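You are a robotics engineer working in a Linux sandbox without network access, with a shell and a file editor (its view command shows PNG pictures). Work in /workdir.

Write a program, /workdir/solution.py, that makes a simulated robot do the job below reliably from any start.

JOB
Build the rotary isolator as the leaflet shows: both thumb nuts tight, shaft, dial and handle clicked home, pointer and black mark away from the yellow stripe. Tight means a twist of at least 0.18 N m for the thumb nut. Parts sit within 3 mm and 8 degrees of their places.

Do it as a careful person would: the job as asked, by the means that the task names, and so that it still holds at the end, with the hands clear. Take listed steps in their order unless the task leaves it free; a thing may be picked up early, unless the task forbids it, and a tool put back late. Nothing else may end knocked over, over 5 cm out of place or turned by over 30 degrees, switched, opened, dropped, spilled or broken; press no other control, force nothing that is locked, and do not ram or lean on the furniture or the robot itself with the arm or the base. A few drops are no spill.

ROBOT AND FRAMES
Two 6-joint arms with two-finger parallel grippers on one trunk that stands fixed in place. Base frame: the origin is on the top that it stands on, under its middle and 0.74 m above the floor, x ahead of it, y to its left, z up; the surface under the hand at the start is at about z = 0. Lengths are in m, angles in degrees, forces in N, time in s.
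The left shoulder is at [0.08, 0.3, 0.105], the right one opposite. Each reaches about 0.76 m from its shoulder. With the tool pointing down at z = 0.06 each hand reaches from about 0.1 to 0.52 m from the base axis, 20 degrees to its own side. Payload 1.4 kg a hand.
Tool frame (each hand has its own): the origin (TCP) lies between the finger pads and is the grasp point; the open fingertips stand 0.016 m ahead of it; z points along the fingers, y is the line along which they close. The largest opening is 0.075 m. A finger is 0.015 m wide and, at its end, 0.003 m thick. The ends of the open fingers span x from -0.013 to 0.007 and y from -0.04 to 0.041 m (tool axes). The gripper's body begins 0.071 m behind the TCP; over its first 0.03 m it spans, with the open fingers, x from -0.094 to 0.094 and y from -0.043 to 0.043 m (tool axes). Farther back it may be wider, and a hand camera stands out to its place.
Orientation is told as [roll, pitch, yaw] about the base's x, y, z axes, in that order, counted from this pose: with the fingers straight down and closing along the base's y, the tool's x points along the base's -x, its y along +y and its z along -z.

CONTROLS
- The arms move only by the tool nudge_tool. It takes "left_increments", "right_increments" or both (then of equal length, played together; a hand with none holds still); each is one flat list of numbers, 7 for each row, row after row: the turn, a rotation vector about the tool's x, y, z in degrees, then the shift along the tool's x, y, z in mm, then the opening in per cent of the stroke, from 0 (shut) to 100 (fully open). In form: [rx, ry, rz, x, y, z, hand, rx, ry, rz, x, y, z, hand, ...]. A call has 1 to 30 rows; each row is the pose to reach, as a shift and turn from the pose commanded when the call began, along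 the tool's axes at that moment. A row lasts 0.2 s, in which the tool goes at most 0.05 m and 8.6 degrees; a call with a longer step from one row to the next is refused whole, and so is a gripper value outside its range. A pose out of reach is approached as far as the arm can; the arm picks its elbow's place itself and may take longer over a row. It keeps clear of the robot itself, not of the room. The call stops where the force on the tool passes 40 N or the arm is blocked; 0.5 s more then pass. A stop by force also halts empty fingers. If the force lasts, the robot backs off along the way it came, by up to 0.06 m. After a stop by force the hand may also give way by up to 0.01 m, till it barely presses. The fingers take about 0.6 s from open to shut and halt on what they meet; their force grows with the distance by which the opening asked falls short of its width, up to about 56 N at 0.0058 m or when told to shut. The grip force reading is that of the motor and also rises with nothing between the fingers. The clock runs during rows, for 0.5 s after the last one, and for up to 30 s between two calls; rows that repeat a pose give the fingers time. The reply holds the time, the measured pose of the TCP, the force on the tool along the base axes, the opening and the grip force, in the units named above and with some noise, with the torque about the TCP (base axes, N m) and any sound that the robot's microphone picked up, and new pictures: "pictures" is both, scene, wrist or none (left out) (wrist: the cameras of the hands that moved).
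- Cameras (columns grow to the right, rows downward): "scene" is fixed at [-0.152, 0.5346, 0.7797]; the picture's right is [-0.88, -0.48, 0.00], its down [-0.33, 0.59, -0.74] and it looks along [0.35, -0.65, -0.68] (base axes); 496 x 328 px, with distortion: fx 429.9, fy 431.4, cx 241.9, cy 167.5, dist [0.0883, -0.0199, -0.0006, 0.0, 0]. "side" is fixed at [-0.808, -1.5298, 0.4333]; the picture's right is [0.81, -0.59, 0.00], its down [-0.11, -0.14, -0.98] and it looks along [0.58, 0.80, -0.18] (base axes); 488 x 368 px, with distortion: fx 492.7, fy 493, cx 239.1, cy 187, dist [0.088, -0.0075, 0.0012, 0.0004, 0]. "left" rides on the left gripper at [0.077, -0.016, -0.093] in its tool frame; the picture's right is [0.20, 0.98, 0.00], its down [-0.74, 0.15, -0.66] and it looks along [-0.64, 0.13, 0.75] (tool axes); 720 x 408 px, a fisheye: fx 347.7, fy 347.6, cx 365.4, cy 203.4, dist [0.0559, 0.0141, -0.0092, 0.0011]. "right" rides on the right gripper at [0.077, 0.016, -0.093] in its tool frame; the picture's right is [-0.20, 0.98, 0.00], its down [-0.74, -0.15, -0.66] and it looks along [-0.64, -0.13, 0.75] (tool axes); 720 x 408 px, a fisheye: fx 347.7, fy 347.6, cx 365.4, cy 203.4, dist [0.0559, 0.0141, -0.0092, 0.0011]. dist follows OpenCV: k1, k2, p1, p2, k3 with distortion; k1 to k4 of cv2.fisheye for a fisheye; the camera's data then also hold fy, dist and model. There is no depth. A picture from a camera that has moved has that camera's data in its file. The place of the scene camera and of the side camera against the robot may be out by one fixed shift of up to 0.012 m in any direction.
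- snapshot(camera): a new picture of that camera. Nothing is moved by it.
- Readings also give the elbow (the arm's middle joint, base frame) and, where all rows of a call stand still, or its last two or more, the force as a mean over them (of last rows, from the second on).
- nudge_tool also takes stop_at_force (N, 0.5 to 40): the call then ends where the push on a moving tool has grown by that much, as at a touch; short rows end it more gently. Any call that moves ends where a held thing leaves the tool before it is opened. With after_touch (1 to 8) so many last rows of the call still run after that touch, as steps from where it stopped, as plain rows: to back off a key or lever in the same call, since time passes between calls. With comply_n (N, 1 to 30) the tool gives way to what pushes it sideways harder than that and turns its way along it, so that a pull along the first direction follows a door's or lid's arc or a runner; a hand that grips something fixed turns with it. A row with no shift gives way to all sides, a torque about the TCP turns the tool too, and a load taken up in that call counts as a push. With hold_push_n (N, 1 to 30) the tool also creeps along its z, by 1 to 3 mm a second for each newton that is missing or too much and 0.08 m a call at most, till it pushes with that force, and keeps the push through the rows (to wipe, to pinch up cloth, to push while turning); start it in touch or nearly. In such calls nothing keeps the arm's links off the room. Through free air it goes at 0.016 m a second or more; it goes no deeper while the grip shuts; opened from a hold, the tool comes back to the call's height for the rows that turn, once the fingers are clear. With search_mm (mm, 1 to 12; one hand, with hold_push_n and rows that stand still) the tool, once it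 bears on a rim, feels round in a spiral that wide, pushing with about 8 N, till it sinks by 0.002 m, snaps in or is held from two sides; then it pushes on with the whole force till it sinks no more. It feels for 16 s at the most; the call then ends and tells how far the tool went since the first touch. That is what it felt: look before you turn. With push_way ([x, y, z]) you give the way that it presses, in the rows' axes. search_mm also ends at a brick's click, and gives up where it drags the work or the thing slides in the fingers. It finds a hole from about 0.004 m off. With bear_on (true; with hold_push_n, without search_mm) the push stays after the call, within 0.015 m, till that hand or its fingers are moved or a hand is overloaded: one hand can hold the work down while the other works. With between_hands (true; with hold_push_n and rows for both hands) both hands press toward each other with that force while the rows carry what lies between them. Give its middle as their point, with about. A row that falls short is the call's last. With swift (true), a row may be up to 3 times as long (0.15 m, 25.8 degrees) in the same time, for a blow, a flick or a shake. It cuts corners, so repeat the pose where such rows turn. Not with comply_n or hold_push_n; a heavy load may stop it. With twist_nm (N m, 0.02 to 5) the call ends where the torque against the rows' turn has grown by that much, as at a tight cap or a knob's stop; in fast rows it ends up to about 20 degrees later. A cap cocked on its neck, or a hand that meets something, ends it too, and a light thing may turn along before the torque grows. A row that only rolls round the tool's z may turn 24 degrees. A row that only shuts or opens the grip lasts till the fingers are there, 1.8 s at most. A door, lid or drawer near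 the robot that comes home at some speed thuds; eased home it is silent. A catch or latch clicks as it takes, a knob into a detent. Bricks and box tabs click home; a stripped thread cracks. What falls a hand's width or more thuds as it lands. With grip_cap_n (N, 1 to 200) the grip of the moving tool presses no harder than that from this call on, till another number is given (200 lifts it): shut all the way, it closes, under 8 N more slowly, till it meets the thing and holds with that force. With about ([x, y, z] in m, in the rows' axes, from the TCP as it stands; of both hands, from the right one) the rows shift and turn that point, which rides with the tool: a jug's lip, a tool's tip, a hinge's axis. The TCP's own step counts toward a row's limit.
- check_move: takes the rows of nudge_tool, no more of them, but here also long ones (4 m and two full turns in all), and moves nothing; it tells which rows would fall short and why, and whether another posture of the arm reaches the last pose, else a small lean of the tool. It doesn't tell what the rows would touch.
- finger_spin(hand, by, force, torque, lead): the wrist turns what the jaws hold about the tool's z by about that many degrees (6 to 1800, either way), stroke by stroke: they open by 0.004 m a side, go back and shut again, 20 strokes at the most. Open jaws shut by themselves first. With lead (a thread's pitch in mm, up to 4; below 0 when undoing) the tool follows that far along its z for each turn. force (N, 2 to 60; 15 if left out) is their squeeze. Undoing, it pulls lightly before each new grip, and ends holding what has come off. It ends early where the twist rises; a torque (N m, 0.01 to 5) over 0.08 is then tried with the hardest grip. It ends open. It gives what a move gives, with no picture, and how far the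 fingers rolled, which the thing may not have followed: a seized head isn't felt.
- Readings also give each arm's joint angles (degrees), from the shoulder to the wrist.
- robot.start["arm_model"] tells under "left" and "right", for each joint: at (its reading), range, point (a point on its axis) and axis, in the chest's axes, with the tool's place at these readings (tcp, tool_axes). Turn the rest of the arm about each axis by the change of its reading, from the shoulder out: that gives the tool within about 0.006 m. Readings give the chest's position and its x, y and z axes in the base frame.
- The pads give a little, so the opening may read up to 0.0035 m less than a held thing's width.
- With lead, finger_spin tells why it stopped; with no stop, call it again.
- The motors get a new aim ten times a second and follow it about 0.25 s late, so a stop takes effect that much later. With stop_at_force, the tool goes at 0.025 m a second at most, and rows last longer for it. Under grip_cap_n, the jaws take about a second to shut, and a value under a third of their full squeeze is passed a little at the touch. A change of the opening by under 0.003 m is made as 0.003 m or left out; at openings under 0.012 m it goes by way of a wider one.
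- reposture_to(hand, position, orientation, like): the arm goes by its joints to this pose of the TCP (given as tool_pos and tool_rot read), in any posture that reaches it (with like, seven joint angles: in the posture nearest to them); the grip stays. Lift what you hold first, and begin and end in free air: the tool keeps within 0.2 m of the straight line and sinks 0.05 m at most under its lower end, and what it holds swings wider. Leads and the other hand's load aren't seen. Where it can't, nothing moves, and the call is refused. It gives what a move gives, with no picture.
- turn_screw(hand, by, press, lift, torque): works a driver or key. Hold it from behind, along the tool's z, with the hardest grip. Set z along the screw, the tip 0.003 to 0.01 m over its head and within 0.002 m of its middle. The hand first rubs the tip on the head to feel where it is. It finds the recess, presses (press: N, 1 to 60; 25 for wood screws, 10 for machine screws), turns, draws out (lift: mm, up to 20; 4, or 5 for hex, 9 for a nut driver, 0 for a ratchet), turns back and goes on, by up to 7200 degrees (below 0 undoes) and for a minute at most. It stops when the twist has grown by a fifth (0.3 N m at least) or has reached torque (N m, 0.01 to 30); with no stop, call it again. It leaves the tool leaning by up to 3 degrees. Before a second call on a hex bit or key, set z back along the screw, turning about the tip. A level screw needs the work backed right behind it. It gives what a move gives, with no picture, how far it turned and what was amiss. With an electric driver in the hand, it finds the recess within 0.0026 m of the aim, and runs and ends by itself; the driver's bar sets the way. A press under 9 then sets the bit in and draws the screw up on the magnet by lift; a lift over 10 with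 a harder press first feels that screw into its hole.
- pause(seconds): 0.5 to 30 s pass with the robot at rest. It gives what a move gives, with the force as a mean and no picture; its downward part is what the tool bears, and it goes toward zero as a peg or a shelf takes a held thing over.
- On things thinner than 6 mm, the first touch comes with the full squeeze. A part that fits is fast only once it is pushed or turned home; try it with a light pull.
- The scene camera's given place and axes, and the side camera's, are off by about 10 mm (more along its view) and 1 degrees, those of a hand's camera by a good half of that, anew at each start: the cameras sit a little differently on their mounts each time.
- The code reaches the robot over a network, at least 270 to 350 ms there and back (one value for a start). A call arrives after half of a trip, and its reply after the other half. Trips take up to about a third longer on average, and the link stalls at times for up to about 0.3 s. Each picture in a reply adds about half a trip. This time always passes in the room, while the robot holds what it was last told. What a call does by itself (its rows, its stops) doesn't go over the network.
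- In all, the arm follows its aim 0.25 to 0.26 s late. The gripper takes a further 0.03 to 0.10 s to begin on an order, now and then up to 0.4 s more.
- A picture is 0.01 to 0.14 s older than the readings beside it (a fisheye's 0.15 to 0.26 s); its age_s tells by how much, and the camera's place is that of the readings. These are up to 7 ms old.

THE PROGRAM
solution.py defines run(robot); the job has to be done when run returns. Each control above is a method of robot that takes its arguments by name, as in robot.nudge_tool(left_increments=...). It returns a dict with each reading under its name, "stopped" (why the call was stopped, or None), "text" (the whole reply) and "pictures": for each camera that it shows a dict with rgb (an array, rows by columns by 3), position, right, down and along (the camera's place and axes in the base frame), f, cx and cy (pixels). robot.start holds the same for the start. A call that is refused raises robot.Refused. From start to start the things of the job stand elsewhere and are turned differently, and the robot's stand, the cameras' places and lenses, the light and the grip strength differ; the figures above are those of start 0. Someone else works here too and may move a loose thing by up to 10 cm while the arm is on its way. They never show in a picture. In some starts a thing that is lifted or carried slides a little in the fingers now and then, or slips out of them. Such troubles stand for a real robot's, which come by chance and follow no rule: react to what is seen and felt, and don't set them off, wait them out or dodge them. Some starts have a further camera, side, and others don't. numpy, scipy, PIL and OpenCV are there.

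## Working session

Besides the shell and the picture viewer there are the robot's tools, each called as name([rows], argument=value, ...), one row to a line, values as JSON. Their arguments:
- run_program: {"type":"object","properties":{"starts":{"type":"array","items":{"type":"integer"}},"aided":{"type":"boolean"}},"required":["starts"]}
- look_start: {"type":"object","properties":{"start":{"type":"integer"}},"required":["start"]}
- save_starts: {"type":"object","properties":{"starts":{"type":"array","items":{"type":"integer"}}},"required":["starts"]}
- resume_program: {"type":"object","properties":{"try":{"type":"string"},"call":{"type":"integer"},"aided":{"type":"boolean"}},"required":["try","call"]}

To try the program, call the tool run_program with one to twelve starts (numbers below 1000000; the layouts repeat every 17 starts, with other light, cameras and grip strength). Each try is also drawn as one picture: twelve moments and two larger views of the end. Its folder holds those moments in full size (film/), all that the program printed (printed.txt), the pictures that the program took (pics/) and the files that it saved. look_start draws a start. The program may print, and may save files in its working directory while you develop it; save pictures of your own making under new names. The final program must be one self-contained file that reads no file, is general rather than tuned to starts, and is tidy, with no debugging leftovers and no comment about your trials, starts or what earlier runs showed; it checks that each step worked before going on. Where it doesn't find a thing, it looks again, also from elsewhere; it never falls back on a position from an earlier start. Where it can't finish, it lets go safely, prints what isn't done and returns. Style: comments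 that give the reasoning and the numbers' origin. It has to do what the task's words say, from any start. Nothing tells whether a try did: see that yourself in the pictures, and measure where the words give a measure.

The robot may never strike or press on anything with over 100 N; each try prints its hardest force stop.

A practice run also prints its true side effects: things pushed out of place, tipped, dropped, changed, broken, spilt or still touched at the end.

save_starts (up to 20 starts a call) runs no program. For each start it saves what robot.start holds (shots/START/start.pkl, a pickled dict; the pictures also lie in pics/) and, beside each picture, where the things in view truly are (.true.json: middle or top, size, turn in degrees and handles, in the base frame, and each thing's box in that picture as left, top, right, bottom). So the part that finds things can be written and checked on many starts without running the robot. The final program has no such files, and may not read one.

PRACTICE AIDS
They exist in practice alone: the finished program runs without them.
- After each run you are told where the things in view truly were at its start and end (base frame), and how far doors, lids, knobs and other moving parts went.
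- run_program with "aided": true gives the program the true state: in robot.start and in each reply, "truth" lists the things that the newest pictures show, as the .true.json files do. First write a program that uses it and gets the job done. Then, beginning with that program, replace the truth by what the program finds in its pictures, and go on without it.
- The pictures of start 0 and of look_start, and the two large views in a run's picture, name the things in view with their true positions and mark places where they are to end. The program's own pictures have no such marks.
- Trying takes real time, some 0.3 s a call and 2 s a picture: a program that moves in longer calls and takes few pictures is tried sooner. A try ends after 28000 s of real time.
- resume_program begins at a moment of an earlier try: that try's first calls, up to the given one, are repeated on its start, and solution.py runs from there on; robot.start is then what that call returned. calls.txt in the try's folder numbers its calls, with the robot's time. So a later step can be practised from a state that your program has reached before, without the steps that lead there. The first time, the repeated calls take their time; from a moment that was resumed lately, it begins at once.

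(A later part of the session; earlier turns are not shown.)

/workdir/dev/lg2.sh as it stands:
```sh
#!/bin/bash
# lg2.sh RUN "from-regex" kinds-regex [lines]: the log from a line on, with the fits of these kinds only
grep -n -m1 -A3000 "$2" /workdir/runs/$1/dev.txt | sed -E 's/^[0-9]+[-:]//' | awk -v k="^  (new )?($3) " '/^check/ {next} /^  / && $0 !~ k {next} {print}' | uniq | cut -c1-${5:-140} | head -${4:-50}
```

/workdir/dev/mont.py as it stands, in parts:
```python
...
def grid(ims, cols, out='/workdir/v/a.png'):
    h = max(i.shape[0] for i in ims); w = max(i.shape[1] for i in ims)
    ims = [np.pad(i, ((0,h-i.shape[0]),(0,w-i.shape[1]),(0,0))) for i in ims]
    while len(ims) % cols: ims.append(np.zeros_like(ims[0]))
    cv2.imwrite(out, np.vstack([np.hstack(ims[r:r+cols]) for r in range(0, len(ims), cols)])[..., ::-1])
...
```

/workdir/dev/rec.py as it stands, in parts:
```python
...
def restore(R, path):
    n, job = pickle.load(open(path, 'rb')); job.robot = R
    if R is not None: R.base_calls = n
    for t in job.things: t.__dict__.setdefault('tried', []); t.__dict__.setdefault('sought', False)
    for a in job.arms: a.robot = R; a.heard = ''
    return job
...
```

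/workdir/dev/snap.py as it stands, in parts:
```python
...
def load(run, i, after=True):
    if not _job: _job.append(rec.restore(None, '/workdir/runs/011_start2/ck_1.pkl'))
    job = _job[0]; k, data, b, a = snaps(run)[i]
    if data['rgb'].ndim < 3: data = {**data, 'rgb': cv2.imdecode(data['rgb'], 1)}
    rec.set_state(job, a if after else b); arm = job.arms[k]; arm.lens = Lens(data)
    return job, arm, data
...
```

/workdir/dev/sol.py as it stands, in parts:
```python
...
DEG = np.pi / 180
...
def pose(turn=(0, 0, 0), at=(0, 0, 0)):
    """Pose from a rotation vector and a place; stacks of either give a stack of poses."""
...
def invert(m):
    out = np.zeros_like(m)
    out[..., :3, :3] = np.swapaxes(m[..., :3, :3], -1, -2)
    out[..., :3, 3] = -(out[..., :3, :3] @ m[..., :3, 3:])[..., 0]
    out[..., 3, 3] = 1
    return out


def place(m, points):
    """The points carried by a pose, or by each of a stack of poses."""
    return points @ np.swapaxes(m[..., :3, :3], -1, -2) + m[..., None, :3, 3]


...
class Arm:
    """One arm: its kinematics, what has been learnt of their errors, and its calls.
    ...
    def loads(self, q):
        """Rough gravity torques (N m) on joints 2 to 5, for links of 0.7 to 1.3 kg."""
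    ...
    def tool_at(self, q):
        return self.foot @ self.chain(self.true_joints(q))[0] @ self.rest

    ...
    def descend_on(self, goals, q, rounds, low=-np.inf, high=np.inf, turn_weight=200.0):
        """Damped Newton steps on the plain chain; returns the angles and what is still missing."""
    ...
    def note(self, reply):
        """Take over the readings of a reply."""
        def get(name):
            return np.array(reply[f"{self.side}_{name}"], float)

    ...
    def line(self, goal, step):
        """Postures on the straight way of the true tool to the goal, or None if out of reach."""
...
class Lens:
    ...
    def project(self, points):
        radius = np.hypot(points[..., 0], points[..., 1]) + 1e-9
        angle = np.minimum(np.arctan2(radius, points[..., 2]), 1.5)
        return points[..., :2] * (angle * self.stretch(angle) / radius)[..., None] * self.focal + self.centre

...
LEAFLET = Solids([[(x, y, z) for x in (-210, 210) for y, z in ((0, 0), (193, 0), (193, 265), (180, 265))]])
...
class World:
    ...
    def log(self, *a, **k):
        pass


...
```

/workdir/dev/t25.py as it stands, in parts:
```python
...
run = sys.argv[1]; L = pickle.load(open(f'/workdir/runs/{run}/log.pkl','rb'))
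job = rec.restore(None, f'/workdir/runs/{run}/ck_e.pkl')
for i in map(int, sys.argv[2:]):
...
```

View /workdir/v/a.png

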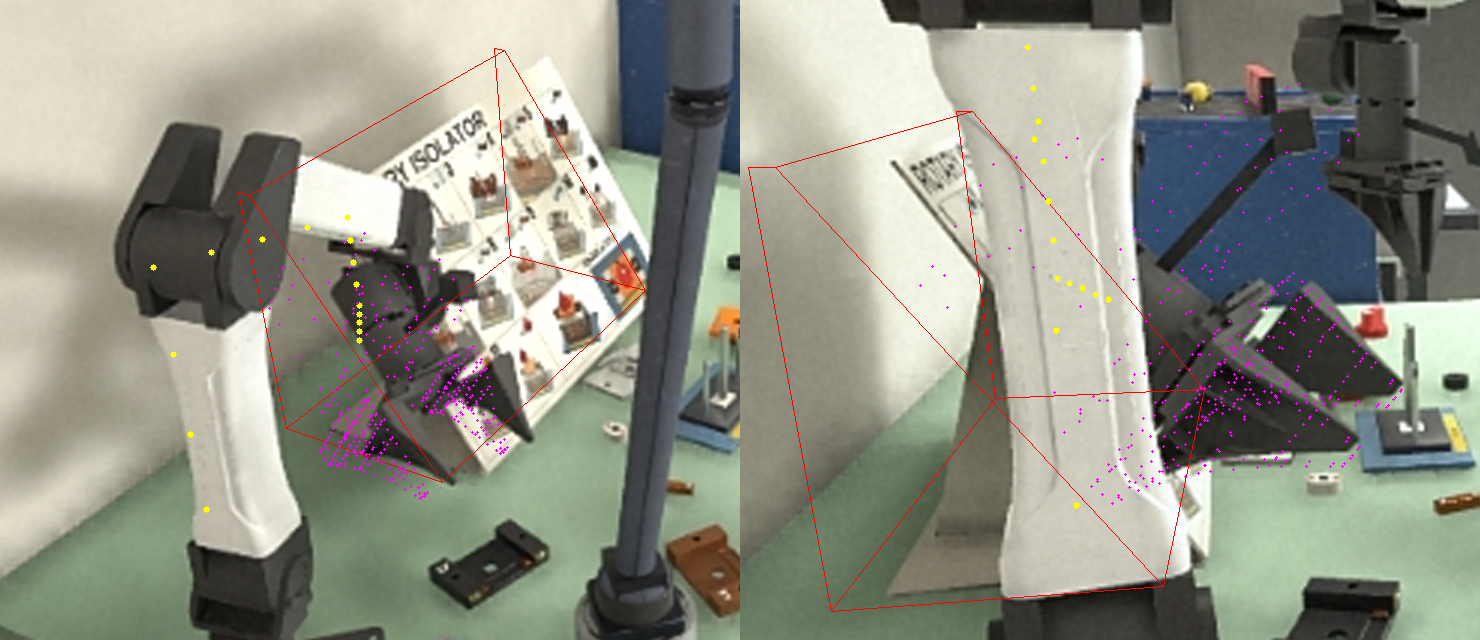

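```bash
cd /workdir/dev; cat > t27.py <<'E'
import sys, snap, mont, rec
from sol import *
run=sys.argv[1]; J=rec.restore(None,f'/workdir/runs/{run}/ck_e.pkl'); ims=[]
for i in map(int,sys.argv[2].split(',')):
    job,arm,data=snap.load(run,i); a=J.arms[job.arms.index(arm)]; cam=a.tool_at(arm.q)@a.mount; im=data['rgb'].copy()
    C=place(J.leaflet,LEAFLET.corners)
    for p,q in ((0,1),(1,2),(2,3),(3,0),(4,5),(5,6),(6,7),(7,4),(0,4),(3,7),(1,5)):
        P=place(invert(cam),np.linspace(C[p],C[q],60)); 
        for u in arm.lens.project(P[P[:,2]>0]): cv2.circle(im,tuple(map(int,u)),1,(255,0,0),-1)
    im=np.ascontiguousarray(im[::-1,::-1]); cv2.putText(im,str(i),(5,20),0,.7,(0,0,255),2); ims.append(cv2.resize(im,None,fx=.68,fy=.68,interpolation=cv2.INTER_AREA))
mont.grid(ims,3)
E
python t27.py 028_start46 0,1,2,3,4,5,6,7,8,9,10,11
```

```text
(no output)
```

View /workdir/v/a.png

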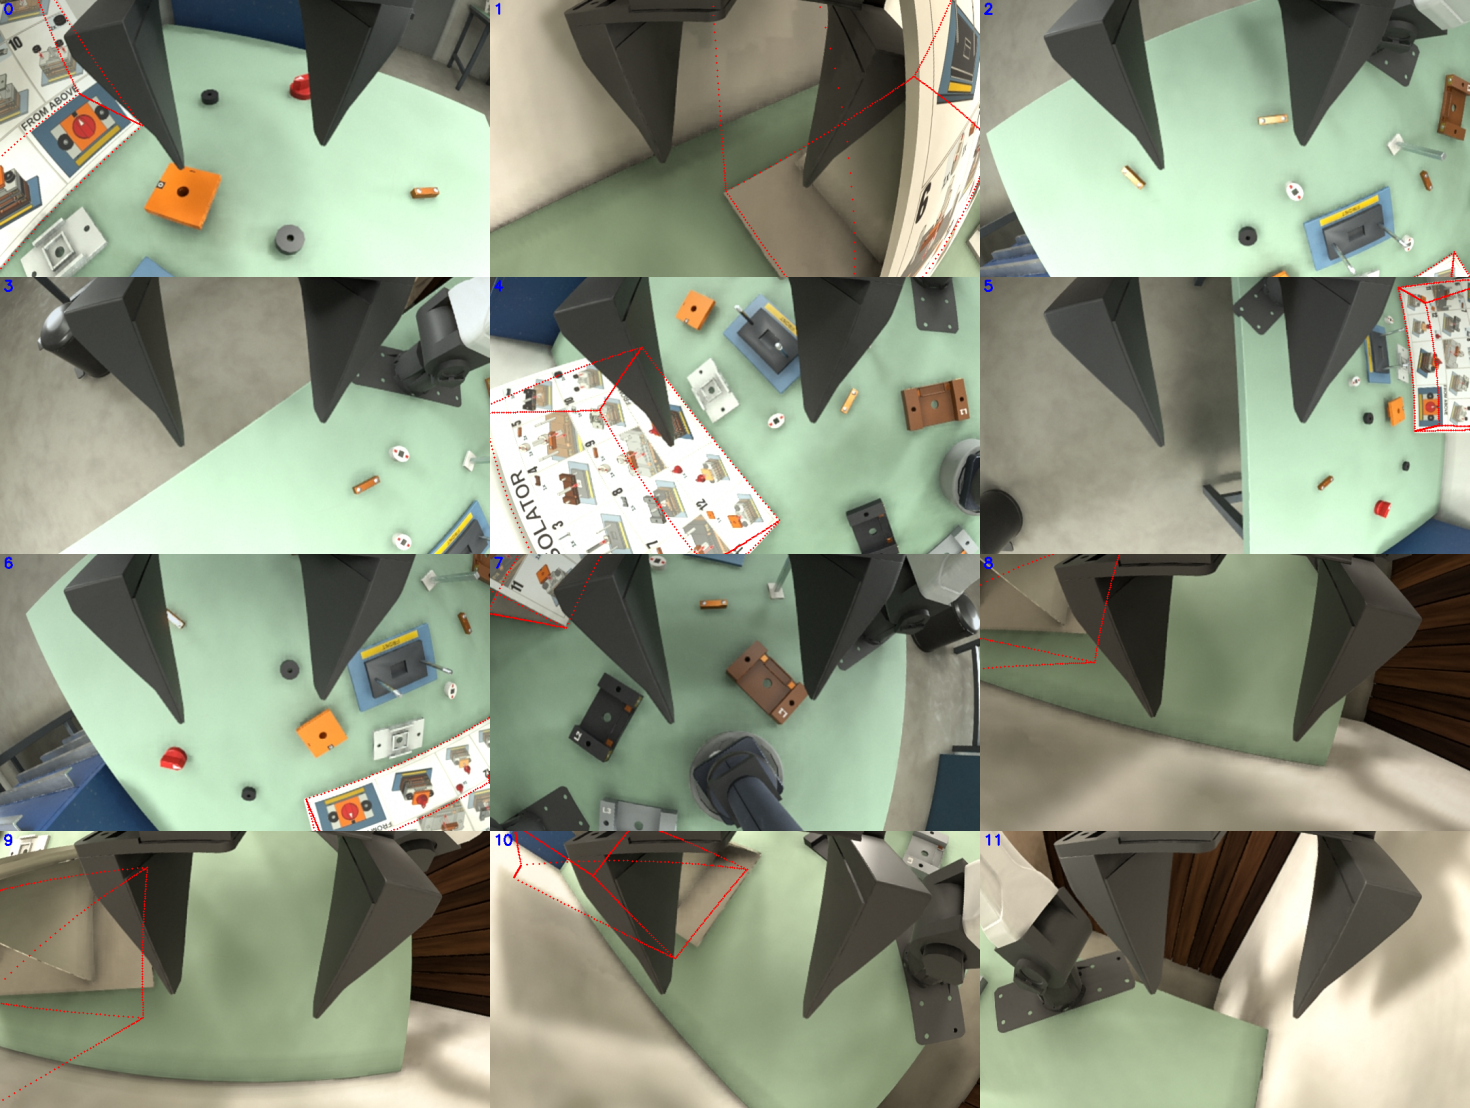

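```bash
cd /workdir/dev; cat > t28.py <<'E'
import pickle, glob, sys, numpy as np
for f in sorted(glob.glob('/workdir/runs/'+sys.argv[1]+'*/log.pkl')):
    L=pickle.load(open(f,'rb'))
    for i,(n,k,o) in enumerate(L):
        if 'left the tool' in (o.get('stopped') or ''):
            s='left' if 'left_increments' in k else 'right'; print(f.split('/')[-2], i, s, len(k[s+'_increments'])//7, o['stopped'][:20])
            for j in range(i-3,i+1):
                if s+'_tool_pos' in L[j][2]: print('    ', L[j][2]['clock'], np.round(np.array(L[j][2][s+'_tool_pos'])*1000), L[j][2][s+'_width'])
E
python t28.py 028; cat t24.py; python t24.py 028 | cut -c1-140 | head -30; for r in 30 33 34 38 40; do echo == $r; grep -B1 -A60 "no longer" /workdir/runs/028_start$r/dev.txt | grep -E "no longer|^  new .* 1\.[0-9]+ \[|^STEP" | cut -c1-120 | head -7; done
```

```text
028_start31 154 right 21 stopped in row 6 (ri
     325.2 [284.  87.  29.] 0.0719
     327.4 [285.  88.  29.] 0.0554
     329.4 [282.  83.  50.] 0.0554
     332.5 [323.  15.  82.] 0.0
028_start31 250 left 6 stopped in row 6 (le
     519.2 [454. 175.  20.] 0.0719
     520.4 [457. 173.  23.] 0.0719
     522.7 [457. 173.  23.] 0.0554
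     524.8 [456. 174.  47.] 0.0
028_start33 221 right 5 stopped in row 4 (ri
     462.7 [ 273. -148.   56.] 0.0347
     463.9 [ 273. -148.   56.] 0.0347
     470.3 [ 274. -148.   55.] 0.0413
     471.9 [ 276. -147.   75.] 0.0413
028_start34 218 right 16 stopped in row 6 (ri
     465.3 [ 128. -474.   23.] 0.0174
     467.4 [ 127. -473.   47.] 0.0174
     470.5 [ 237. -373.  104.] 0.0
import sys, re, glob, numpy as np
from sol import *
for f in sorted(glob.glob(f'/workdir/runs/{sys.argv[1]}*/dev.txt')):
    last = None; kind = pic = None
    for l in open(f):
        if l.startswith('STEP'): kind = l[5:].strip()
        if l.startswith('PIC'): pic = l.split()[1]
        if l.startswith('shut'): last = None
        if l.startswith('held'):
            v = np.array(l[l.index('[') + 1:l.index(']')].split(), float); m = twist(v / [1, 1, 1, 57.3, 57.3, 57.3])
            if last is not None:
                d = untwist(m @ invert(last)); d[:3] = m[:3, 3] - last[:3, 3]
                if norm(d[:3]) > 1.3 or norm(d[3:]) > 3 * DEG: print(f.split('/')[-2], kind, 'pic', pic, (d * [1, 1, 1, 57.3, 57.3, 57.3]).round(1))
            last = m
        if l.startswith('TROUBLE') and re.search('left the tool|fingers$|slipped', l): print(f.split('/')[-2], kind, 'pic', pic, l[8:70].strip())
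028_start31 black deck 0 pic 45 the right arm was stopped: stopped in row 6 (right hand): the
028_start31 grey deck 0 pic 71 the left arm was stopped: stopped in row 6 (left hand): the h
028_start31 grey deck 1 pic 81 [ 0.   0.3  2.2  0.1 -3.   0.2]
028_start33 bridge 0 pic 64 the right arm was stopped: stopped in row 4 (right hand): the
028_start33 handle 0 pic 169 the handle can't be made out in the fingers
028_start33 handle 1 pic 171 the handle can't be made out in the fingers
028_start33 handle 2 pic 172 the handle can't be made out in the fingers
028_start33 handle 3 pic 173 the handle can't be made out in the fingers
028_start33 handle 4 pic 174 the handle can't be made out in the fingers
028_start33 handle 5 pic 175 the handle can't be made out in the fingers
028_start34 brown deck 0 pic 27 [  3.    0.4   7.3   0.1 -14.8   0.4]
028_start34 cam 0 pic 63 the right arm was stopped: stopped in row 6 (right hand): the
028_start36 shaft 0 pic 14 the shaft can't be made out in the fingers
028_start36 shaft 1 pic 15 [ 0.3  0.2 22.2 -0.3  2.1  0.9]
028_start46 brown deck 1 pic 26 [ 1.2 -0.2 -2.1  0.6  1.7 -0. ]
== 30
TROUBLE  the bridge is no longer where it was seen
STEP  bridge 1
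  new bridge     r m=0.69 e=0.72 b=0.46 k=0.94 n=146 r=344 1.11 [ 349. -319.    0.]
== 33
TROUBLE  the black deck is no longer where it was seen
STEP  black deck 1
  new black deck l m=0.78 e=0.81 b=0.69 k=0.83 n=468 r=325 1.2 [157. 113.   0.]
== 34
TROUBLE  the bridge is no longer where it was seen
STEP  bridge 1
  new bridge     r m=0.88 e=0.88 b=0.79 k=1.00 n=146 r=382 1.3 [ 490. -469.    0.]
== 38
TROUBLE  the cam is no longer where it was seen
STEP  cam 1
  new cam        r m=0.84 e=0.92 b=0.93 k=0.48 n=150 r=367 1.26 [ 436. -481.    0.]
== 40
TROUBLE  the grey deck is no longer where it was seen
STEP  grey deck 1
  new grey deck  r m=0.79 e=0.76 b=0.85 k=0.74 n=459 r=316 1.21 [217. -67.   0.]
  new end plate  r m=0.78 e=0.84 b=0.79 k=0.63 n=316 r=431 1.17 [106.  83.   0.]
TROUBLE  the dial is no longer where it was seen
STEP  dial 2
  new dial       r m=0.89 e=0.90 b=0.98 k=0.73 n=180 r=325 1.32 [ 121. -232.    0.]
```

```bash
cd /workdir/dev; cat > t29.py <<'E'
import glob, sys, re, numpy as np, collections
D=collections.defaultdict(list); A=collections.defaultdict(list); M=collections.defaultdict(list)
for f in sorted(glob.glob('/workdir/runs/'+sys.argv[1]+'*/dev.txt')):
    last={}
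    for l in open(f):
        if l.startswith('STEP'): kind=' '.join(l.split()[1:-1])
        vec=lambda: np.array(l[l.index('[')+1:l.index(']')].split(),float)
        if l.startswith('at '): at=vec()
        if l.startswith('fitted'): k=kind.split()[-1]; D[k].append(np.r_['True' in l, vec()]); A[k].append(at)
np.set_printoptions(linewidth=200, suppress=True, precision=1)
for k in D:
    d=np.array(D[k]); a=np.array(A[k]); print(f'{k:7s} n={len(d)} seen={d[:,0].mean():.2f} max|off|',np.abs(d[:,1:]).max(0),' before letting go: z',np.percentile(a[:,2],[0,50,100]),'max|.|',np.abs(a).max(0))
E
python t29.py 028; bash lg2.sh 028_start39 "^STEP  bridge 0" "bridge" 400 | grep -A3 -B22 "does not go on" | cut -c1-150
```

```text
shaft   n=11 seen=1.00 max|off| [0.4 0.8 1.  1.9 0.6 1.1]  before letting go: z [-0.5  0.1  2.7] max|.| [1.1 1.4 2.7 0.3 0.2 0.4]
deck    n=26 seen=0.96 max|off| [1.1 0.9 1.6 1.1 1.  1.4]  before letting go: z [-1.2  0.2 14.8] max|.| [ 2.3  1.8 14.8  0.6  0.6  0.6]
cam     n=26 seen=1.00 max|off| [0.4 0.8 0.6 0.7 0.5 1.2]  before letting go: z [-0.9  0.2  2.5] max|.| [1.2 1.7 2.5 1.  0.5 0.4]
bridge  n=24 seen=0.96 max|off| [0.8 1.4 3.8 1.2 0.4 1. ]  before letting go: z [-0.8 -0.1  1. ] max|.| [1.  2.  1.  0.5 0.3 0.6]
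plate   n=7 seen=1.00 max|off| [0.9 0.8 0.5 0.6 0.4 0.4]  before letting go: z [-0.3 -0.1  0.3] max|.| [1.3 1.3 0.3 0.3 0.5 0.3]
nut     n=14 seen=1.00 max|off| [0.4 0.3 1.2 0.3 0.3 2.2]  before letting go: z [-1.3 -0.6  0.5] max|.| [1.6 0.6 1.3 0.3 0.3 0.3]
dial    n=7 seen=1.00 max|off| [0.2 0.2 1.2 0.4 0.2 1.1]  before letting go: z [-0.4  0.2  0.9] max|.| [1.1 0.8 0.9 0.5 0.4 0.3]
handle  n=6 seen=1.00 max|off| [0.7 0.3 1.1 1.  0.8 1.6]  before letting go: z [-0.6 -0.1  4.7] max|.| [1.2 0.9 4.7 0.3 0.3 0.4]
settle  1.14 [-1.03  0.38  0.22 -0.2  -0.07  0.09]
settle  0.64 [ 0.97 -0.04  0.88 -0.14  0.03  0.01]
PIC 43 call 147
  bridge         r m=0.85 e=0.77 b=0.97 k=0.87 n=113 r=134 4.29 0.79
held  [   6.01   -0.11   19.83  110.27 -109.51  -29.89]
settle  0.85 [ 1.04  0.09  0.79 -0.24  0.23 -0.27]
settle  1.81 [-1.76  0.84 -0.41  0.19 -0.58  0.03]
settle  2.07 [-2.53  0.83 -1.7   0.19 -0.58  0.03]
settle  1.59 [-1.4  -0.89 -0.16  0.27 -0.07  0.07]
settle  1.72 [-1.91 -0.9  -1.02  0.27 -0.07  0.07]
settle  2.36 [ 1.51 -1.74  0.03  0.26  0.23 -0.26]
settle  2.34 [ 1.16 -1.74 -0.57  0.26  0.23 -0.26]
settle  1.84 [ 1.97  0.46  0.3   0.29  0.42 -0.26]
settle  1.81 [ 1.82  0.46  0.04  0.29  0.42 -0.26]
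settle  1.02 [-0.62  0.75 -0.1  -0.1  -0.17  0.21]
sink  [1.1  0.15 2.13] [-1.9  1.1  7.9] None
at  [-0.23  1.24  1.66  0.37  0.22  0.08]
feel  [-2.5 -1.7 -0.7] the right tool went since the first touch: [-0.0013, 0.0036, -0.0003]
PIC 44 call 155
  bridge         r m=0.83 e=0.72 b=0.97 k=0.91 n=111 r=133 13.11 0.78
held  [   6.02   -0.06   19.68  109.94 -109.54  -30.2 ]
at  [-4.83 -0.04  1.73  0.55  0.66  2.62]
TROUBLE  the bridge does not go on
STEP  bridge 1
PIC 45 call 159
PIC 46 call 161
```

```bash
cd /workdir/runs; grep -nE "^at .*14\.[78]" 028*/dev.txt | cut -c1-120; grep -nE "^fitted.* -?3\.[78]" 028*/dev.txt | cut -c1-120; grep -n "fitted  False" 028*/dev.txt | cut -c1-120
```

```text
028_start34/dev.txt:476:at  [ 2.04 -1.45 14.82 -0.14 -0.47  0.05]
028_start39/dev.txt:724:fitted  False [ 0.35 -1.28 -3.81  0.12  0.04 -1.03]
028_start34/dev.txt:1143:fitted  False [ 0.43 -0.12 -1.08 -0.27  0.12 -0.01]
028_start39/dev.txt:724:fitted  False [ 0.35 -1.28 -3.81  0.12  0.04 -1.03]
```

```bash
cd /workdir/runs; sed -n 425,500p 028_start34/dev.txt | grep -vE "^  (cam|bridge|nut|dial|handle|end|black|grey)|^settle|^check" | cut -c1-120 | tail -32; echo; sed -n 655,726p 028_start39/dev.txt | grep -vE "^  (cam|nut|dial|handle|end|black|grey|shaft)|^settle|^check" | cut -c1-120 | tail -32
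```

```text
sink  [ 0.84 -0.    1.97] [ 0.5 -1.5 -0.3] None
sink  [ 1.1  -0.37 -0.54] [0.4 1.5 0.7] None
at  [ 0.25  1.04 84.   -0.02 -0.07 -0.13]
at  [ 0.25  1.04 84.   -0.02 -0.07 -0.13]
at  [ 0.25  1.04 84.   -0.02 -0.07 -0.13]
PIC 34 call 102
  brown deck     r m=0.70 e=0.58 b=0.86 k=0.79 n=318 r=129 7.81 0.83
held  [  38.27    0.94   22.37 -179.87   -1.09   -1.21]
sink  [-0.39 -0.84  2.02] [0.  0.7 5. ] None
sink  [-0.06 -1.21 -0.01] [1.  1.3 6. ] None
at  [ 1.27  0.21 63.6   0.23 -0.16  0.04]
at  [ 1.27  0.21 63.6   0.23 -0.16  0.04]
at  [ 1.27  0.21 63.6   0.23 -0.16  0.04]
CALL 110 260.5 stopped in row 15 (right hand): the force on the tool changed by as much as was asked; the commanded pose
sink  [-2.21 -0.5  24.82] [-0.6 -2.  -5.2] stopped in row 15 (r
CALL 111 264.9 stopped in row 18 (right hand): the force on the tool changed by as much as was asked; the commanded pose
sink  [-1.7  -1.62 15.  ] [ 1.  -1.8 -1.3] stopped in row 18 (r
at  [ 2.04 -1.45 14.82 -0.14 -0.47  0.05]
PIC 35 call 113
  base           r m=0.82 e=0.69 b=0.92 k=0.98 n=197 r=177 7.17 0.39
  brown deck     r m=0.78 e=0.64 b=0.93 k=0.92 n=278 r=160 4.85 0.74
  shaft          r m=0.58 e=0.56 b=0.65 k=0.52 n=142 r=167 3.73 0.63
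PIC 36 call 114
  base           r m=0.82 e=0.70 b=0.92 k=0.98 n=181 r=239 0.3 0.37
  brown deck     r m=0.86 e=0.77 b=0.93 k=0.99 n=251 r=224 0.69 0.64
  shaft          r m=0.61 e=0.60 b=0.68 k=0.54 n=142 r=230 0.75 0.63
fitted  True [ 0.54  0.09 -0.26  0.18 -0.18  0.89]
CHECKPOINT 2 114
STEP  cam 0
PIC 37 call 115
  base           r m=0.86 e=0.80 b=0.88 k=0.98 n=160 r=395 1.87 0.52
  brown deck     r m=0.84 e=0.84 b=0.92 k=0.74 n=306 r=384 5.93 0.68

PIC 47 call 163
  bridge         r m=0.81 e=0.70 b=0.97 k=0.83 n=115 r=133 3.1 0.78
  base           r m=0.72 e=0.72 b=0.78 k=0.62 n=79 r=208 2.08 0.28
  brown deck     r m=0.73 e=0.63 b=0.87 k=0.78 n=312 r=196 10.71 0.64
held  [   6.1    -0.1    19.5   109.57 -109.48  -30.53]
at  [ 0.93  0.4  74.17 -0.01 -0.09 -0.17]
PIC 48 call 167
  bridge         r m=0.82 e=0.68 b=0.97 k=0.93 n=114 r=133 4.8 0.78
  base           r m=0.73 e=0.64 b=0.94 k=0.65 n=139 r=165 3.12 0.56
  brown deck     r m=0.72 e=0.62 b=0.77 k=0.90 n=366 r=155 9.68 0.77
held  [   6.12   -0.11   19.44  109.35 -109.43  -30.64]
sink  [ 1.78 -0.67  2.31] [0.  0.8 1.7] None
sink  [ 1.9  -0.77  2.06] [-0.5  1.1  4.5] None
sink  [ 2.21 -0.57  1.73] [-1.1  0.2 10. ] None
at  [ 0.54  2.46  1.29  0.71  0.14 -0.31]
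at  [ 0.54  2.46  1.29  0.71  0.14 -0.31]
at  [ 0.54  2.46  1.29  0.71  0.14 -0.31]
sink  [1.9  0.52 2.14] [-0.8 -0.8 -0.4] None
sink  [1.88 0.43 1.86] [0.4 1.1 4.1] None
sink  [1.8  0.51 1.44] [-1.  -1.7  8. ] None
at  [-0.61  1.98  0.98  0.51  0.31 -0.11]
PIC 49 call 178
  base           r m=0.72 e=0.63 b=0.95 k=0.59 n=128 r=169 1.1 0.51
  brown deck     r m=0.70 e=0.59 b=0.76 k=0.89 n=365 r=159 11.07 0.76
  bridge         r m=0.67 e=0.52 b=0.80 k=0.82 n=105 r=142 22.41 0.79
PIC 50 call 179
  base           r m=0.75 e=0.75 b=0.82 k=0.66 n=79 r=208 5.15 0.32
  brown deck     r m=0.74 e=0.65 b=0.86 k=0.79 n=241 r=196 7.88 0.5
  bridge         r m=0.46 e=0.29 b=0.62 k=0.65 n=78 r=182 11.05 0.62
fitted  False [ 0.35 -1.28 -3.81  0.12  0.04 -1.03]
CHECKPOINT 4 179
STEP  black deck 0
```

```bash
cd /workdir/dev; python snap.py 028_start39 44,48,49,50 220,120,480,330 2.8
```

```text
181
```

View /workdir/v/a.png

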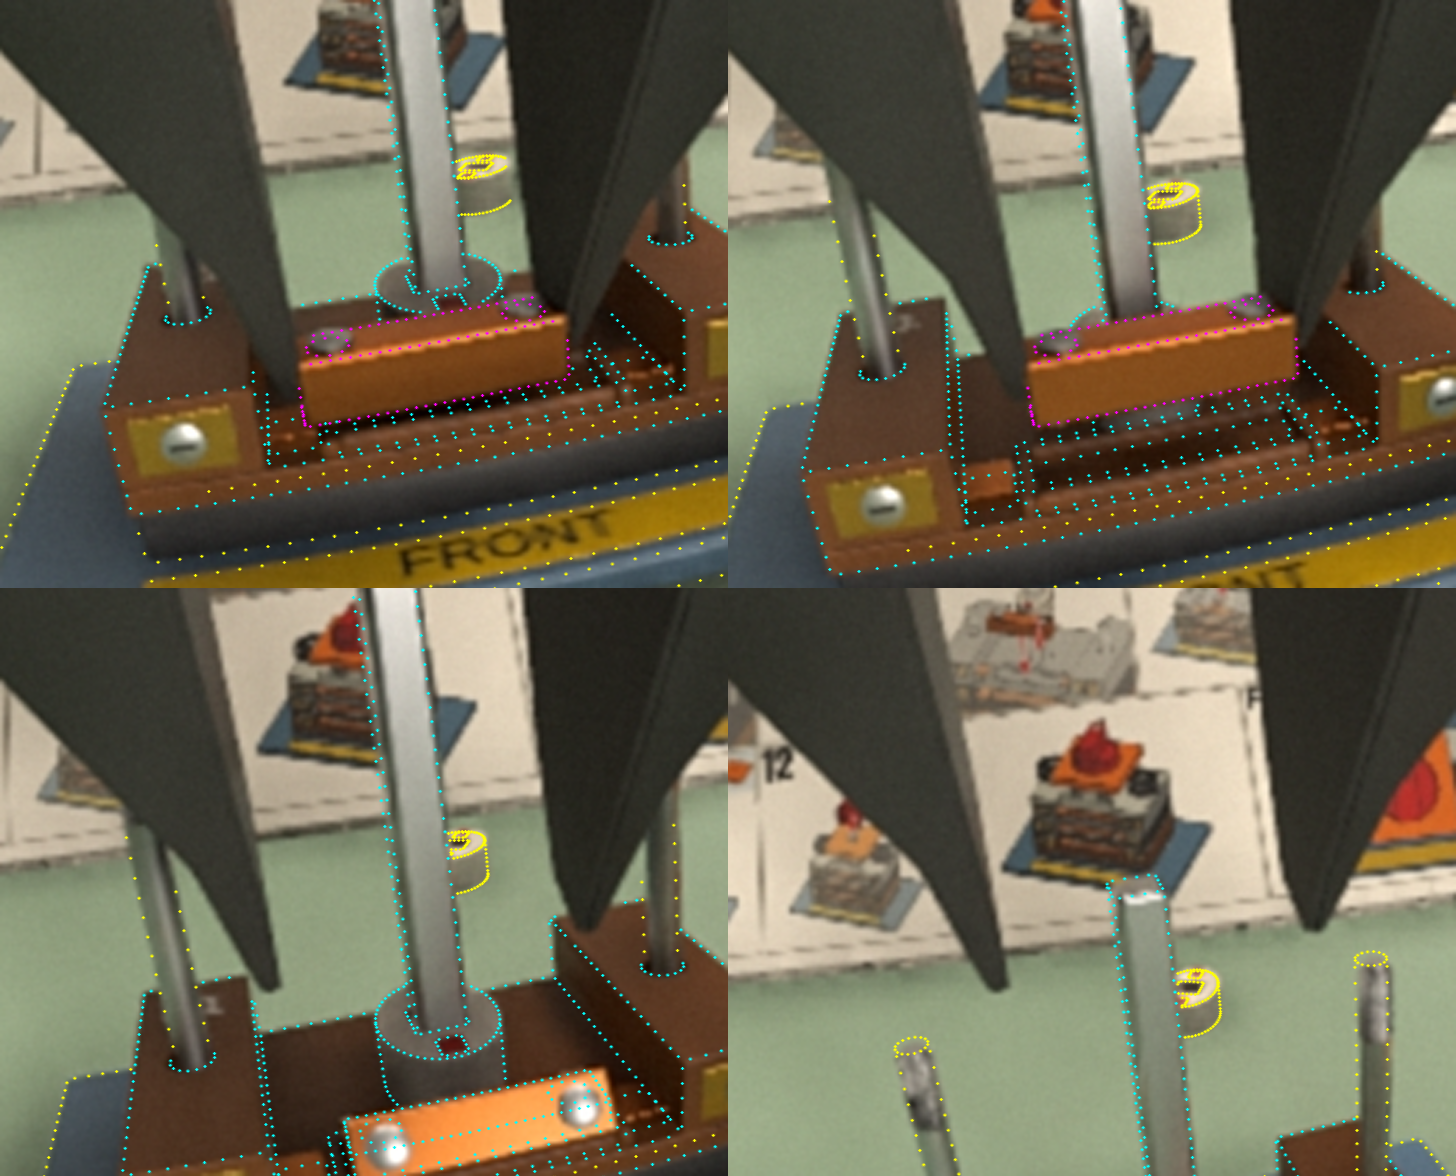

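```bash
cd /workdir/dev; cat > fr.py <<'E'
import pickle, glob, sys, rec
from sol import *
def track(run):
    L = pickle.load(open(f'{run}/log.pkl','rb'))
    class R: start=L[0][2]
    arm=Arm(R,'right'); C=arm.read; qc=arm.q; out=[]
    for i,(n,k,o) in enumerate(L):
        if n!='nudge_tool' or 'right_increments' not in k: continue
        rows=np.array(k['right_increments']).reshape(-1,7); P=C@pose(rows[:,:3]*DEG,rows[:,3:6]); q0=arm.q; qc0=qc; arm.note(o)
        path=[qc]
        for p in P: qc=arm.descend_on(p,qc,8)[0]; path.append(qc)
        C=P[-1]; bad=bool(o['stopped']) or 'reach' in o['text'] or 'hold_push_n' in k
        out.append(dict(i=i,q0=q0,q=arm.q,qc0=qc0,qc=qc,path=np.array(path),bad=bad,force=arm.force,k={x:v for x,v in k.items() if 'incr' not in x},t=o['clock'],load=arm.loads(arm.q)))
        if bad: C=arm.read; qc=arm.q
    return out
if __name__=='__main__':
  for run in sorted(glob.glob('/workdir/runs/028_*')): pickle.dump(track(run),open(f'/tmp/fr_{run[-2:]}.pkl','wb'))
E
python fr.py; python - <<'E'
import pickle, numpy as np
np.set_printoptions(linewidth=200, suppress=True, precision=2); D=np.pi/180
T=pickle.load(open('/tmp/fr_39.pkl','rb'))
for d in T:
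    if 144<=d['i']<=177: print(d['i'], len(d['path'])-1, 'dcmd',(d['qc']-d['qc0'])/D,'dq',(d['q']-d['q0'])/D,'lag',(d['qc']-d['q'])/D, d['force'][2])
E
```

```text
144 2 dcmd [ 0.49  0.24  0.62 -1.68  0.34 -0.01] dq [ 0.71  0.45  0.34 -1.32  0.03 -0.02] lag [-0.16  0.06  0.27 -1.38  0.43 -0.11] 1.3
145 9 dcmd [ -0.14   2.5   13.01 -15.81   0.33   0.1 ] dq [ -0.2    2.29  13.58 -16.38   0.21   0.06] lag [-0.1   0.26 -0.29 -0.8   0.55 -0.07] 0.8
146 2 dcmd [ 0.23 -0.01  0.04  0.73  0.18  0.17] dq [ 0.17 -0.07  0.39 -0.14  0.04  0.12] lag [-0.03  0.32 -0.64  0.07  0.69 -0.03] 0.5
147 3 dcmd [0. 0. 0. 0. 0. 0.] dq [-0.05  0.12 -0.11  0.02 -0.13 -0.11] lag [ 0.02  0.2  -0.52  0.05  0.82  0.09] -1.1
148 2 dcmd [ 0.13 -0.22 -0.3   0.26  0.54  0.65] dq [ 0.42  0.01 -0.41  0.18  1.01  0.6 ] lag [-0.28 -0.03 -0.41  0.13  0.35  0.14] -2.7
149 2 dcmd [-0.36  0.42  0.65 -0.8  -0.98 -0.79] dq [-0.51  0.15  0.21 -0.07 -0.46 -0.31] lag [-0.12  0.24  0.02 -0.6  -0.17 -0.34] 0.3
150 2 dcmd [ 0.24 -0.01  0.44 -0.48 -0.18  0.64] dq [ 0.17 -0.11  0.61 -0.2  -0.13 -0.07] lag [-0.06  0.34 -0.15 -0.88 -0.22  0.38] 1.3
151 2 dcmd [ 0.03  0.51 -0.24 -0.46 -0.04  0.16] dq [ 0.37  0.61 -0.23 -0.07  0.03  0.43] lag [-0.4   0.25 -0.16 -1.27 -0.29  0.12] -1.3
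152 2 dcmd [-0.37 -0.78  0.43 -0.48 -0.06 -0.81] dq [-0.28 -0.46  0.22 -0.63 -0.02 -0.07] lag [-0.49 -0.08  0.05 -1.12 -0.34 -0.62] 0.8
153 6 dcmd [-0.04  0.47  0.89 -1.16 -0.05 -0.18] dq [-0.15  0.08  0.8  -1.17 -0.02 -0.41] lag [-0.38  0.31  0.15 -1.11 -0.37 -0.39] 7.9
154 2 dcmd [-0.11 -0.37 -0.11 -0.02  0.02 -0.23] dq [ 0.59 -0.61  0.65 -1.28 -0.65 -1.39] lag [-1.08  0.54 -0.61  0.16  0.3   0.77] -0.7
155 3 dcmd [0. 0. 0. 0. 0. 0.] dq [-0.04 -0.05  0.05 -0.08 -0.11 -0.23] lag [ 0.04  0.05 -0.05  0.08  0.11  0.23] -0.4
156 6 dcmd [-0.13 -2.   -5.64  7.63 -0.05 -0.12] dq [-0.32 -1.8  -5.47  6.8  -0.25 -0.28] lag [ 0.23 -0.15 -0.22  0.91  0.31  0.38] -2.4
158 14 dcmd [-45.18  41.82 -59.5   44.25 -21.76 -37.06] dq [-44.64  42.23 -60.98  46.17 -21.17 -36.44] lag [-0.31 -0.57  1.27 -1.01 -0.28 -0.24] 1.7
161 20 dcmd [-64.08 -33.5   51.27 -10.57 -33.28  57.7 ] dq [-63.22 -33.46  51.86 -11.39 -32.64  57.71] lag [-1.17 -0.6   0.67 -0.18 -0.92 -0.25] 0.3
163 26 dcmd [108.6   -9.86  -0.58 -22.92  56.81 -18.34] dq [107.95 -10.25  -0.19 -22.43  56.13 -18.22] lag [-0.52 -0.2   0.28 -0.68 -0.24 -0.38] 1.4
164 2 dcmd [-0.2   0.59 -0.32 -0.02 -0.82 -0.73] dq [-0.37  0.6  -0.15 -0.15 -0.77 -0.76] lag [-0.36 -0.22  0.1  -0.55 -0.3  -0.35] -1.5
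165 9 dcmd [  0.43   2.47  12.72 -15.17   0.05   0.28] dq [ -0.18   2.33  12.51 -15.06  -0.09  -0.24] lag [ 0.26 -0.08  0.31 -0.66 -0.16  0.17] 0.3
166 2 dcmd [ 0.58  0.18  0.66 -0.62  0.13  0.49] dq [ 0.37  0.06  0.81 -1.   -0.31 -0.08] lag [ 0.47  0.05  0.16 -0.27  0.28  0.74] 1.0
167 3 dcmd [0. 0. 0. 0. 0. 0.] dq [ 0.02 -0.01  0.03 -0.01  0.01  0.02] lag [ 0.45  0.06  0.13 -0.26  0.27  0.72] 1.5
168 2 dcmd [ 0.55  0.33 -0.32  0.79  0.51  0.77] dq [ 0.57  0.27 -0.02  0.08  0.06  0.19] lag [ 0.43  0.12 -0.17  0.45  0.73  1.31] -0.2
169 2 dcmd [-0.02  0.16  0.35 -0.67  0.46  0.58] dq [ 0.15  0.36  0.06 -0.11  0.04  0.75] lag [ 0.26 -0.09  0.12 -0.11  1.15  1.14] 1.2
170 2 dcmd [-0.15 -0.47  0.28 -0.31  0.44 -0.71] dq [ 0.01 -0.14  0.37 -0.33  0.82  0.05] lag [ 0.1  -0.42  0.03 -0.09  0.77  0.38] -0.4
171 6 dcmd [-0.17  0.53  0.99 -1.59 -0.4  -0.21] dq [-0.29  0.4   0.63 -1.26  0.07  0.08] lag [ 0.22 -0.29  0.39 -0.42  0.3   0.1 ] 1.7
172 2 dcmd [ 0.    0.13  0.26 -0.4   0.    0.  ] dq [ 0.02 -0.17  0.25 -0.31  0.06 -0.08] lag [ 0.2   0.01  0.4  -0.51  0.24  0.18] 4.5
173 2 dcmd [ 0.    0.14  0.26 -0.4   0.    0.  ] dq [-0.04 -0.04  0.16 -0.32 -0.07 -0.2 ] lag [ 0.25  0.19  0.51 -0.6   0.32  0.38] 10.0
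174 4 dcmd [-0.01 -0.28 -0.53  0.8  -0.   -0.  ] dq [ 0.03  0.07 -0.19  0.12 -0.31 -0.06] lag [ 0.21 -0.15  0.17  0.08  0.63  0.44] -0.4
175 2 dcmd [ 0.    0.14  0.27 -0.4  -0.    0.  ] dq [-0.07  0.06 -0.   -0.   -0.1  -0.03] lag [ 0.29 -0.07  0.44 -0.32  0.72  0.47] 4.1
176 2 dcmd [ 0.    0.14  0.26 -0.4  -0.    0.  ] dq [ 0.09 -0.02  0.14 -0.17  0.1   0.05] lag [ 0.2   0.08  0.56 -0.55  0.62  0.42] 8.0
177 4 dcmd [-0.12 -0.51 -0.53  0.44  0.14 -0.07] dq [ 0.02 -0.08 -0.15  0.31  0.4  -0.03] lag [ 0.06 -0.34  0.18 -0.43  0.36  0.39] -1.3
```

```bash
cd /workdir/dev; cat > fr2.py <<'E'
import pickle, glob, numpy as np, cv2
D=np.pi/180; np.set_printoptions(linewidth=200, suppress=True, precision=2)
A=[]
for f in sorted(glob.glob('/tmp/fr_*.pkl')):
    T=pickle.load(open(f,'rb'))
    S=[(d,p) for p,d in zip(T,T[1:]) if not d['bad'] and not p['bad'] and np.abs(d['path']-d['qc0']).max()<1.5*D and not d['k'].keys()-{'pictures'} and np.abs(d['force']).max()<4 and np.abs(p['force']).max()<4]
    dc=np.array([d['qc']-d['qc0'] for d,p in S])/D; dq=np.array([d['q']-d['q0'] for d,p in S])/D; z=np.abs(dc).max(1)<1e-3
    print(f[-6:-4],len(S),'still',z.sum(),np.sqrt((dq[z]**2).mean(0)),'moving: rms(dq-dc)',np.sqrt(((dq-dc)[~z]**2).mean(0)),'slope',(dq*dc).sum(0)/(dc*dc).sum(0))
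    A.append((dc[~z],dq[~z]))
dc,dq=map(np.vstack,zip(*A)); im=np.full((800,1200,3),255,np.uint8)
for j in range(6):
    ox,oy=200+400*(j%3),200+400*(j//3); cv2.line(im,(ox-190,oy),(ox+190,oy),(200,200,200)); cv2.line(im,(ox,oy-190),(ox,oy+190),(200,200,200)); cv2.line(im,(ox-190,oy+190),(ox+190,oy-190),(200,200,255))
    for x,y in zip(dc[:,j],dq[:,j]): cv2.circle(im,(int(ox+x*130),int(oy-y*130)),1,(0,0,0),-1)
cv2.imwrite('/workdir/v/a.png',im)
E
python fr2.py
```

```text
30 212 still 55 [0.07 0.08 0.13 0.17 0.08 0.08] moving: rms(dq-dc) [0.13 0.24 0.23 0.29 0.22 0.35] slope [1.06 0.63 0.94 0.81 0.44 0.54]
31 226 still 53 [0.07 0.06 0.09 0.2  0.06 0.08] moving: rms(dq-dc) [0.13 0.26 0.25 0.34 0.23 0.36] slope [0.95 0.63 0.98 0.79 0.49 0.57]
32 44 still 14 [0.07 0.07 0.07 0.07 0.06 0.1 ] moving: rms(dq-dc) [0.1  0.23 0.33 0.35 0.17 0.28] slope [0.9  0.59 0.63 0.67 0.33 0.39]
33 220 still 49 [0.08 0.07 0.12 0.11 0.09 0.04] moving: rms(dq-dc) [0.12 0.25 0.23 0.29 0.22 0.36] slope [0.96 0.57 0.87 0.74 0.47 0.47]
34 226 still 55 [0.05 0.1  0.11 0.11 0.04 0.07] moving: rms(dq-dc) [0.16 0.23 0.19 0.37 0.22 0.36] slope [1.06 0.76 0.96 0.66 0.53 0.5 ]
35 75 still 25 [0.14 0.1  0.08 0.15 0.13 0.11] moving: rms(dq-dc) [0.15 0.22 0.22 0.32 0.23 0.29] slope [1.25 0.8  0.97 0.71 0.55 0.54]
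36 6 still 3 [0.01 0.14 0.05 0.05 0.02 0.12] moving: rms(dq-dc) [0.17 0.08 0.1  0.23 0.38 0.4 ] slope [0.66 0.87 1.21 1.01 0.13 0.58]
37 56 still 17 [0.15 0.09 0.07 0.22 0.08 0.15] moving: rms(dq-dc) [0.15 0.27 0.22 0.3  0.19 0.35] slope [0.94 0.62 0.89 0.83 0.47 0.38]
38 222 still 52 [0.08 0.1  0.09 0.1  0.05 0.14] moving: rms(dq-dc) [0.13 0.25 0.22 0.32 0.24 0.4 ] slope [1.06 0.61 1.01 0.79 0.46 0.53]
39 232 still 51 [0.09 0.09 0.13 0.1  0.09 0.08] moving: rms(dq-dc) [0.13 0.25 0.25 0.32 0.22 0.35] slope [1.08 0.63 0.93 0.77 0.45 0.48]
40 202 still 48 [0.05 0.1  0.12 0.15 0.08 0.07] moving: rms(dq-dc) [0.13 0.23 0.19 0.34 0.21 0.39] slope [0.96 0.7  1.   0.72 0.56 0.51]
46 96 still 23 [0.08 0.1  0.13 0.09 0.05 0.07] moving: rms(dq-dc) [0.17 0.3  0.24 0.32 0.21 0.31] slope [0.94 0.66 0.91 0.78 0.31 0.37]
```

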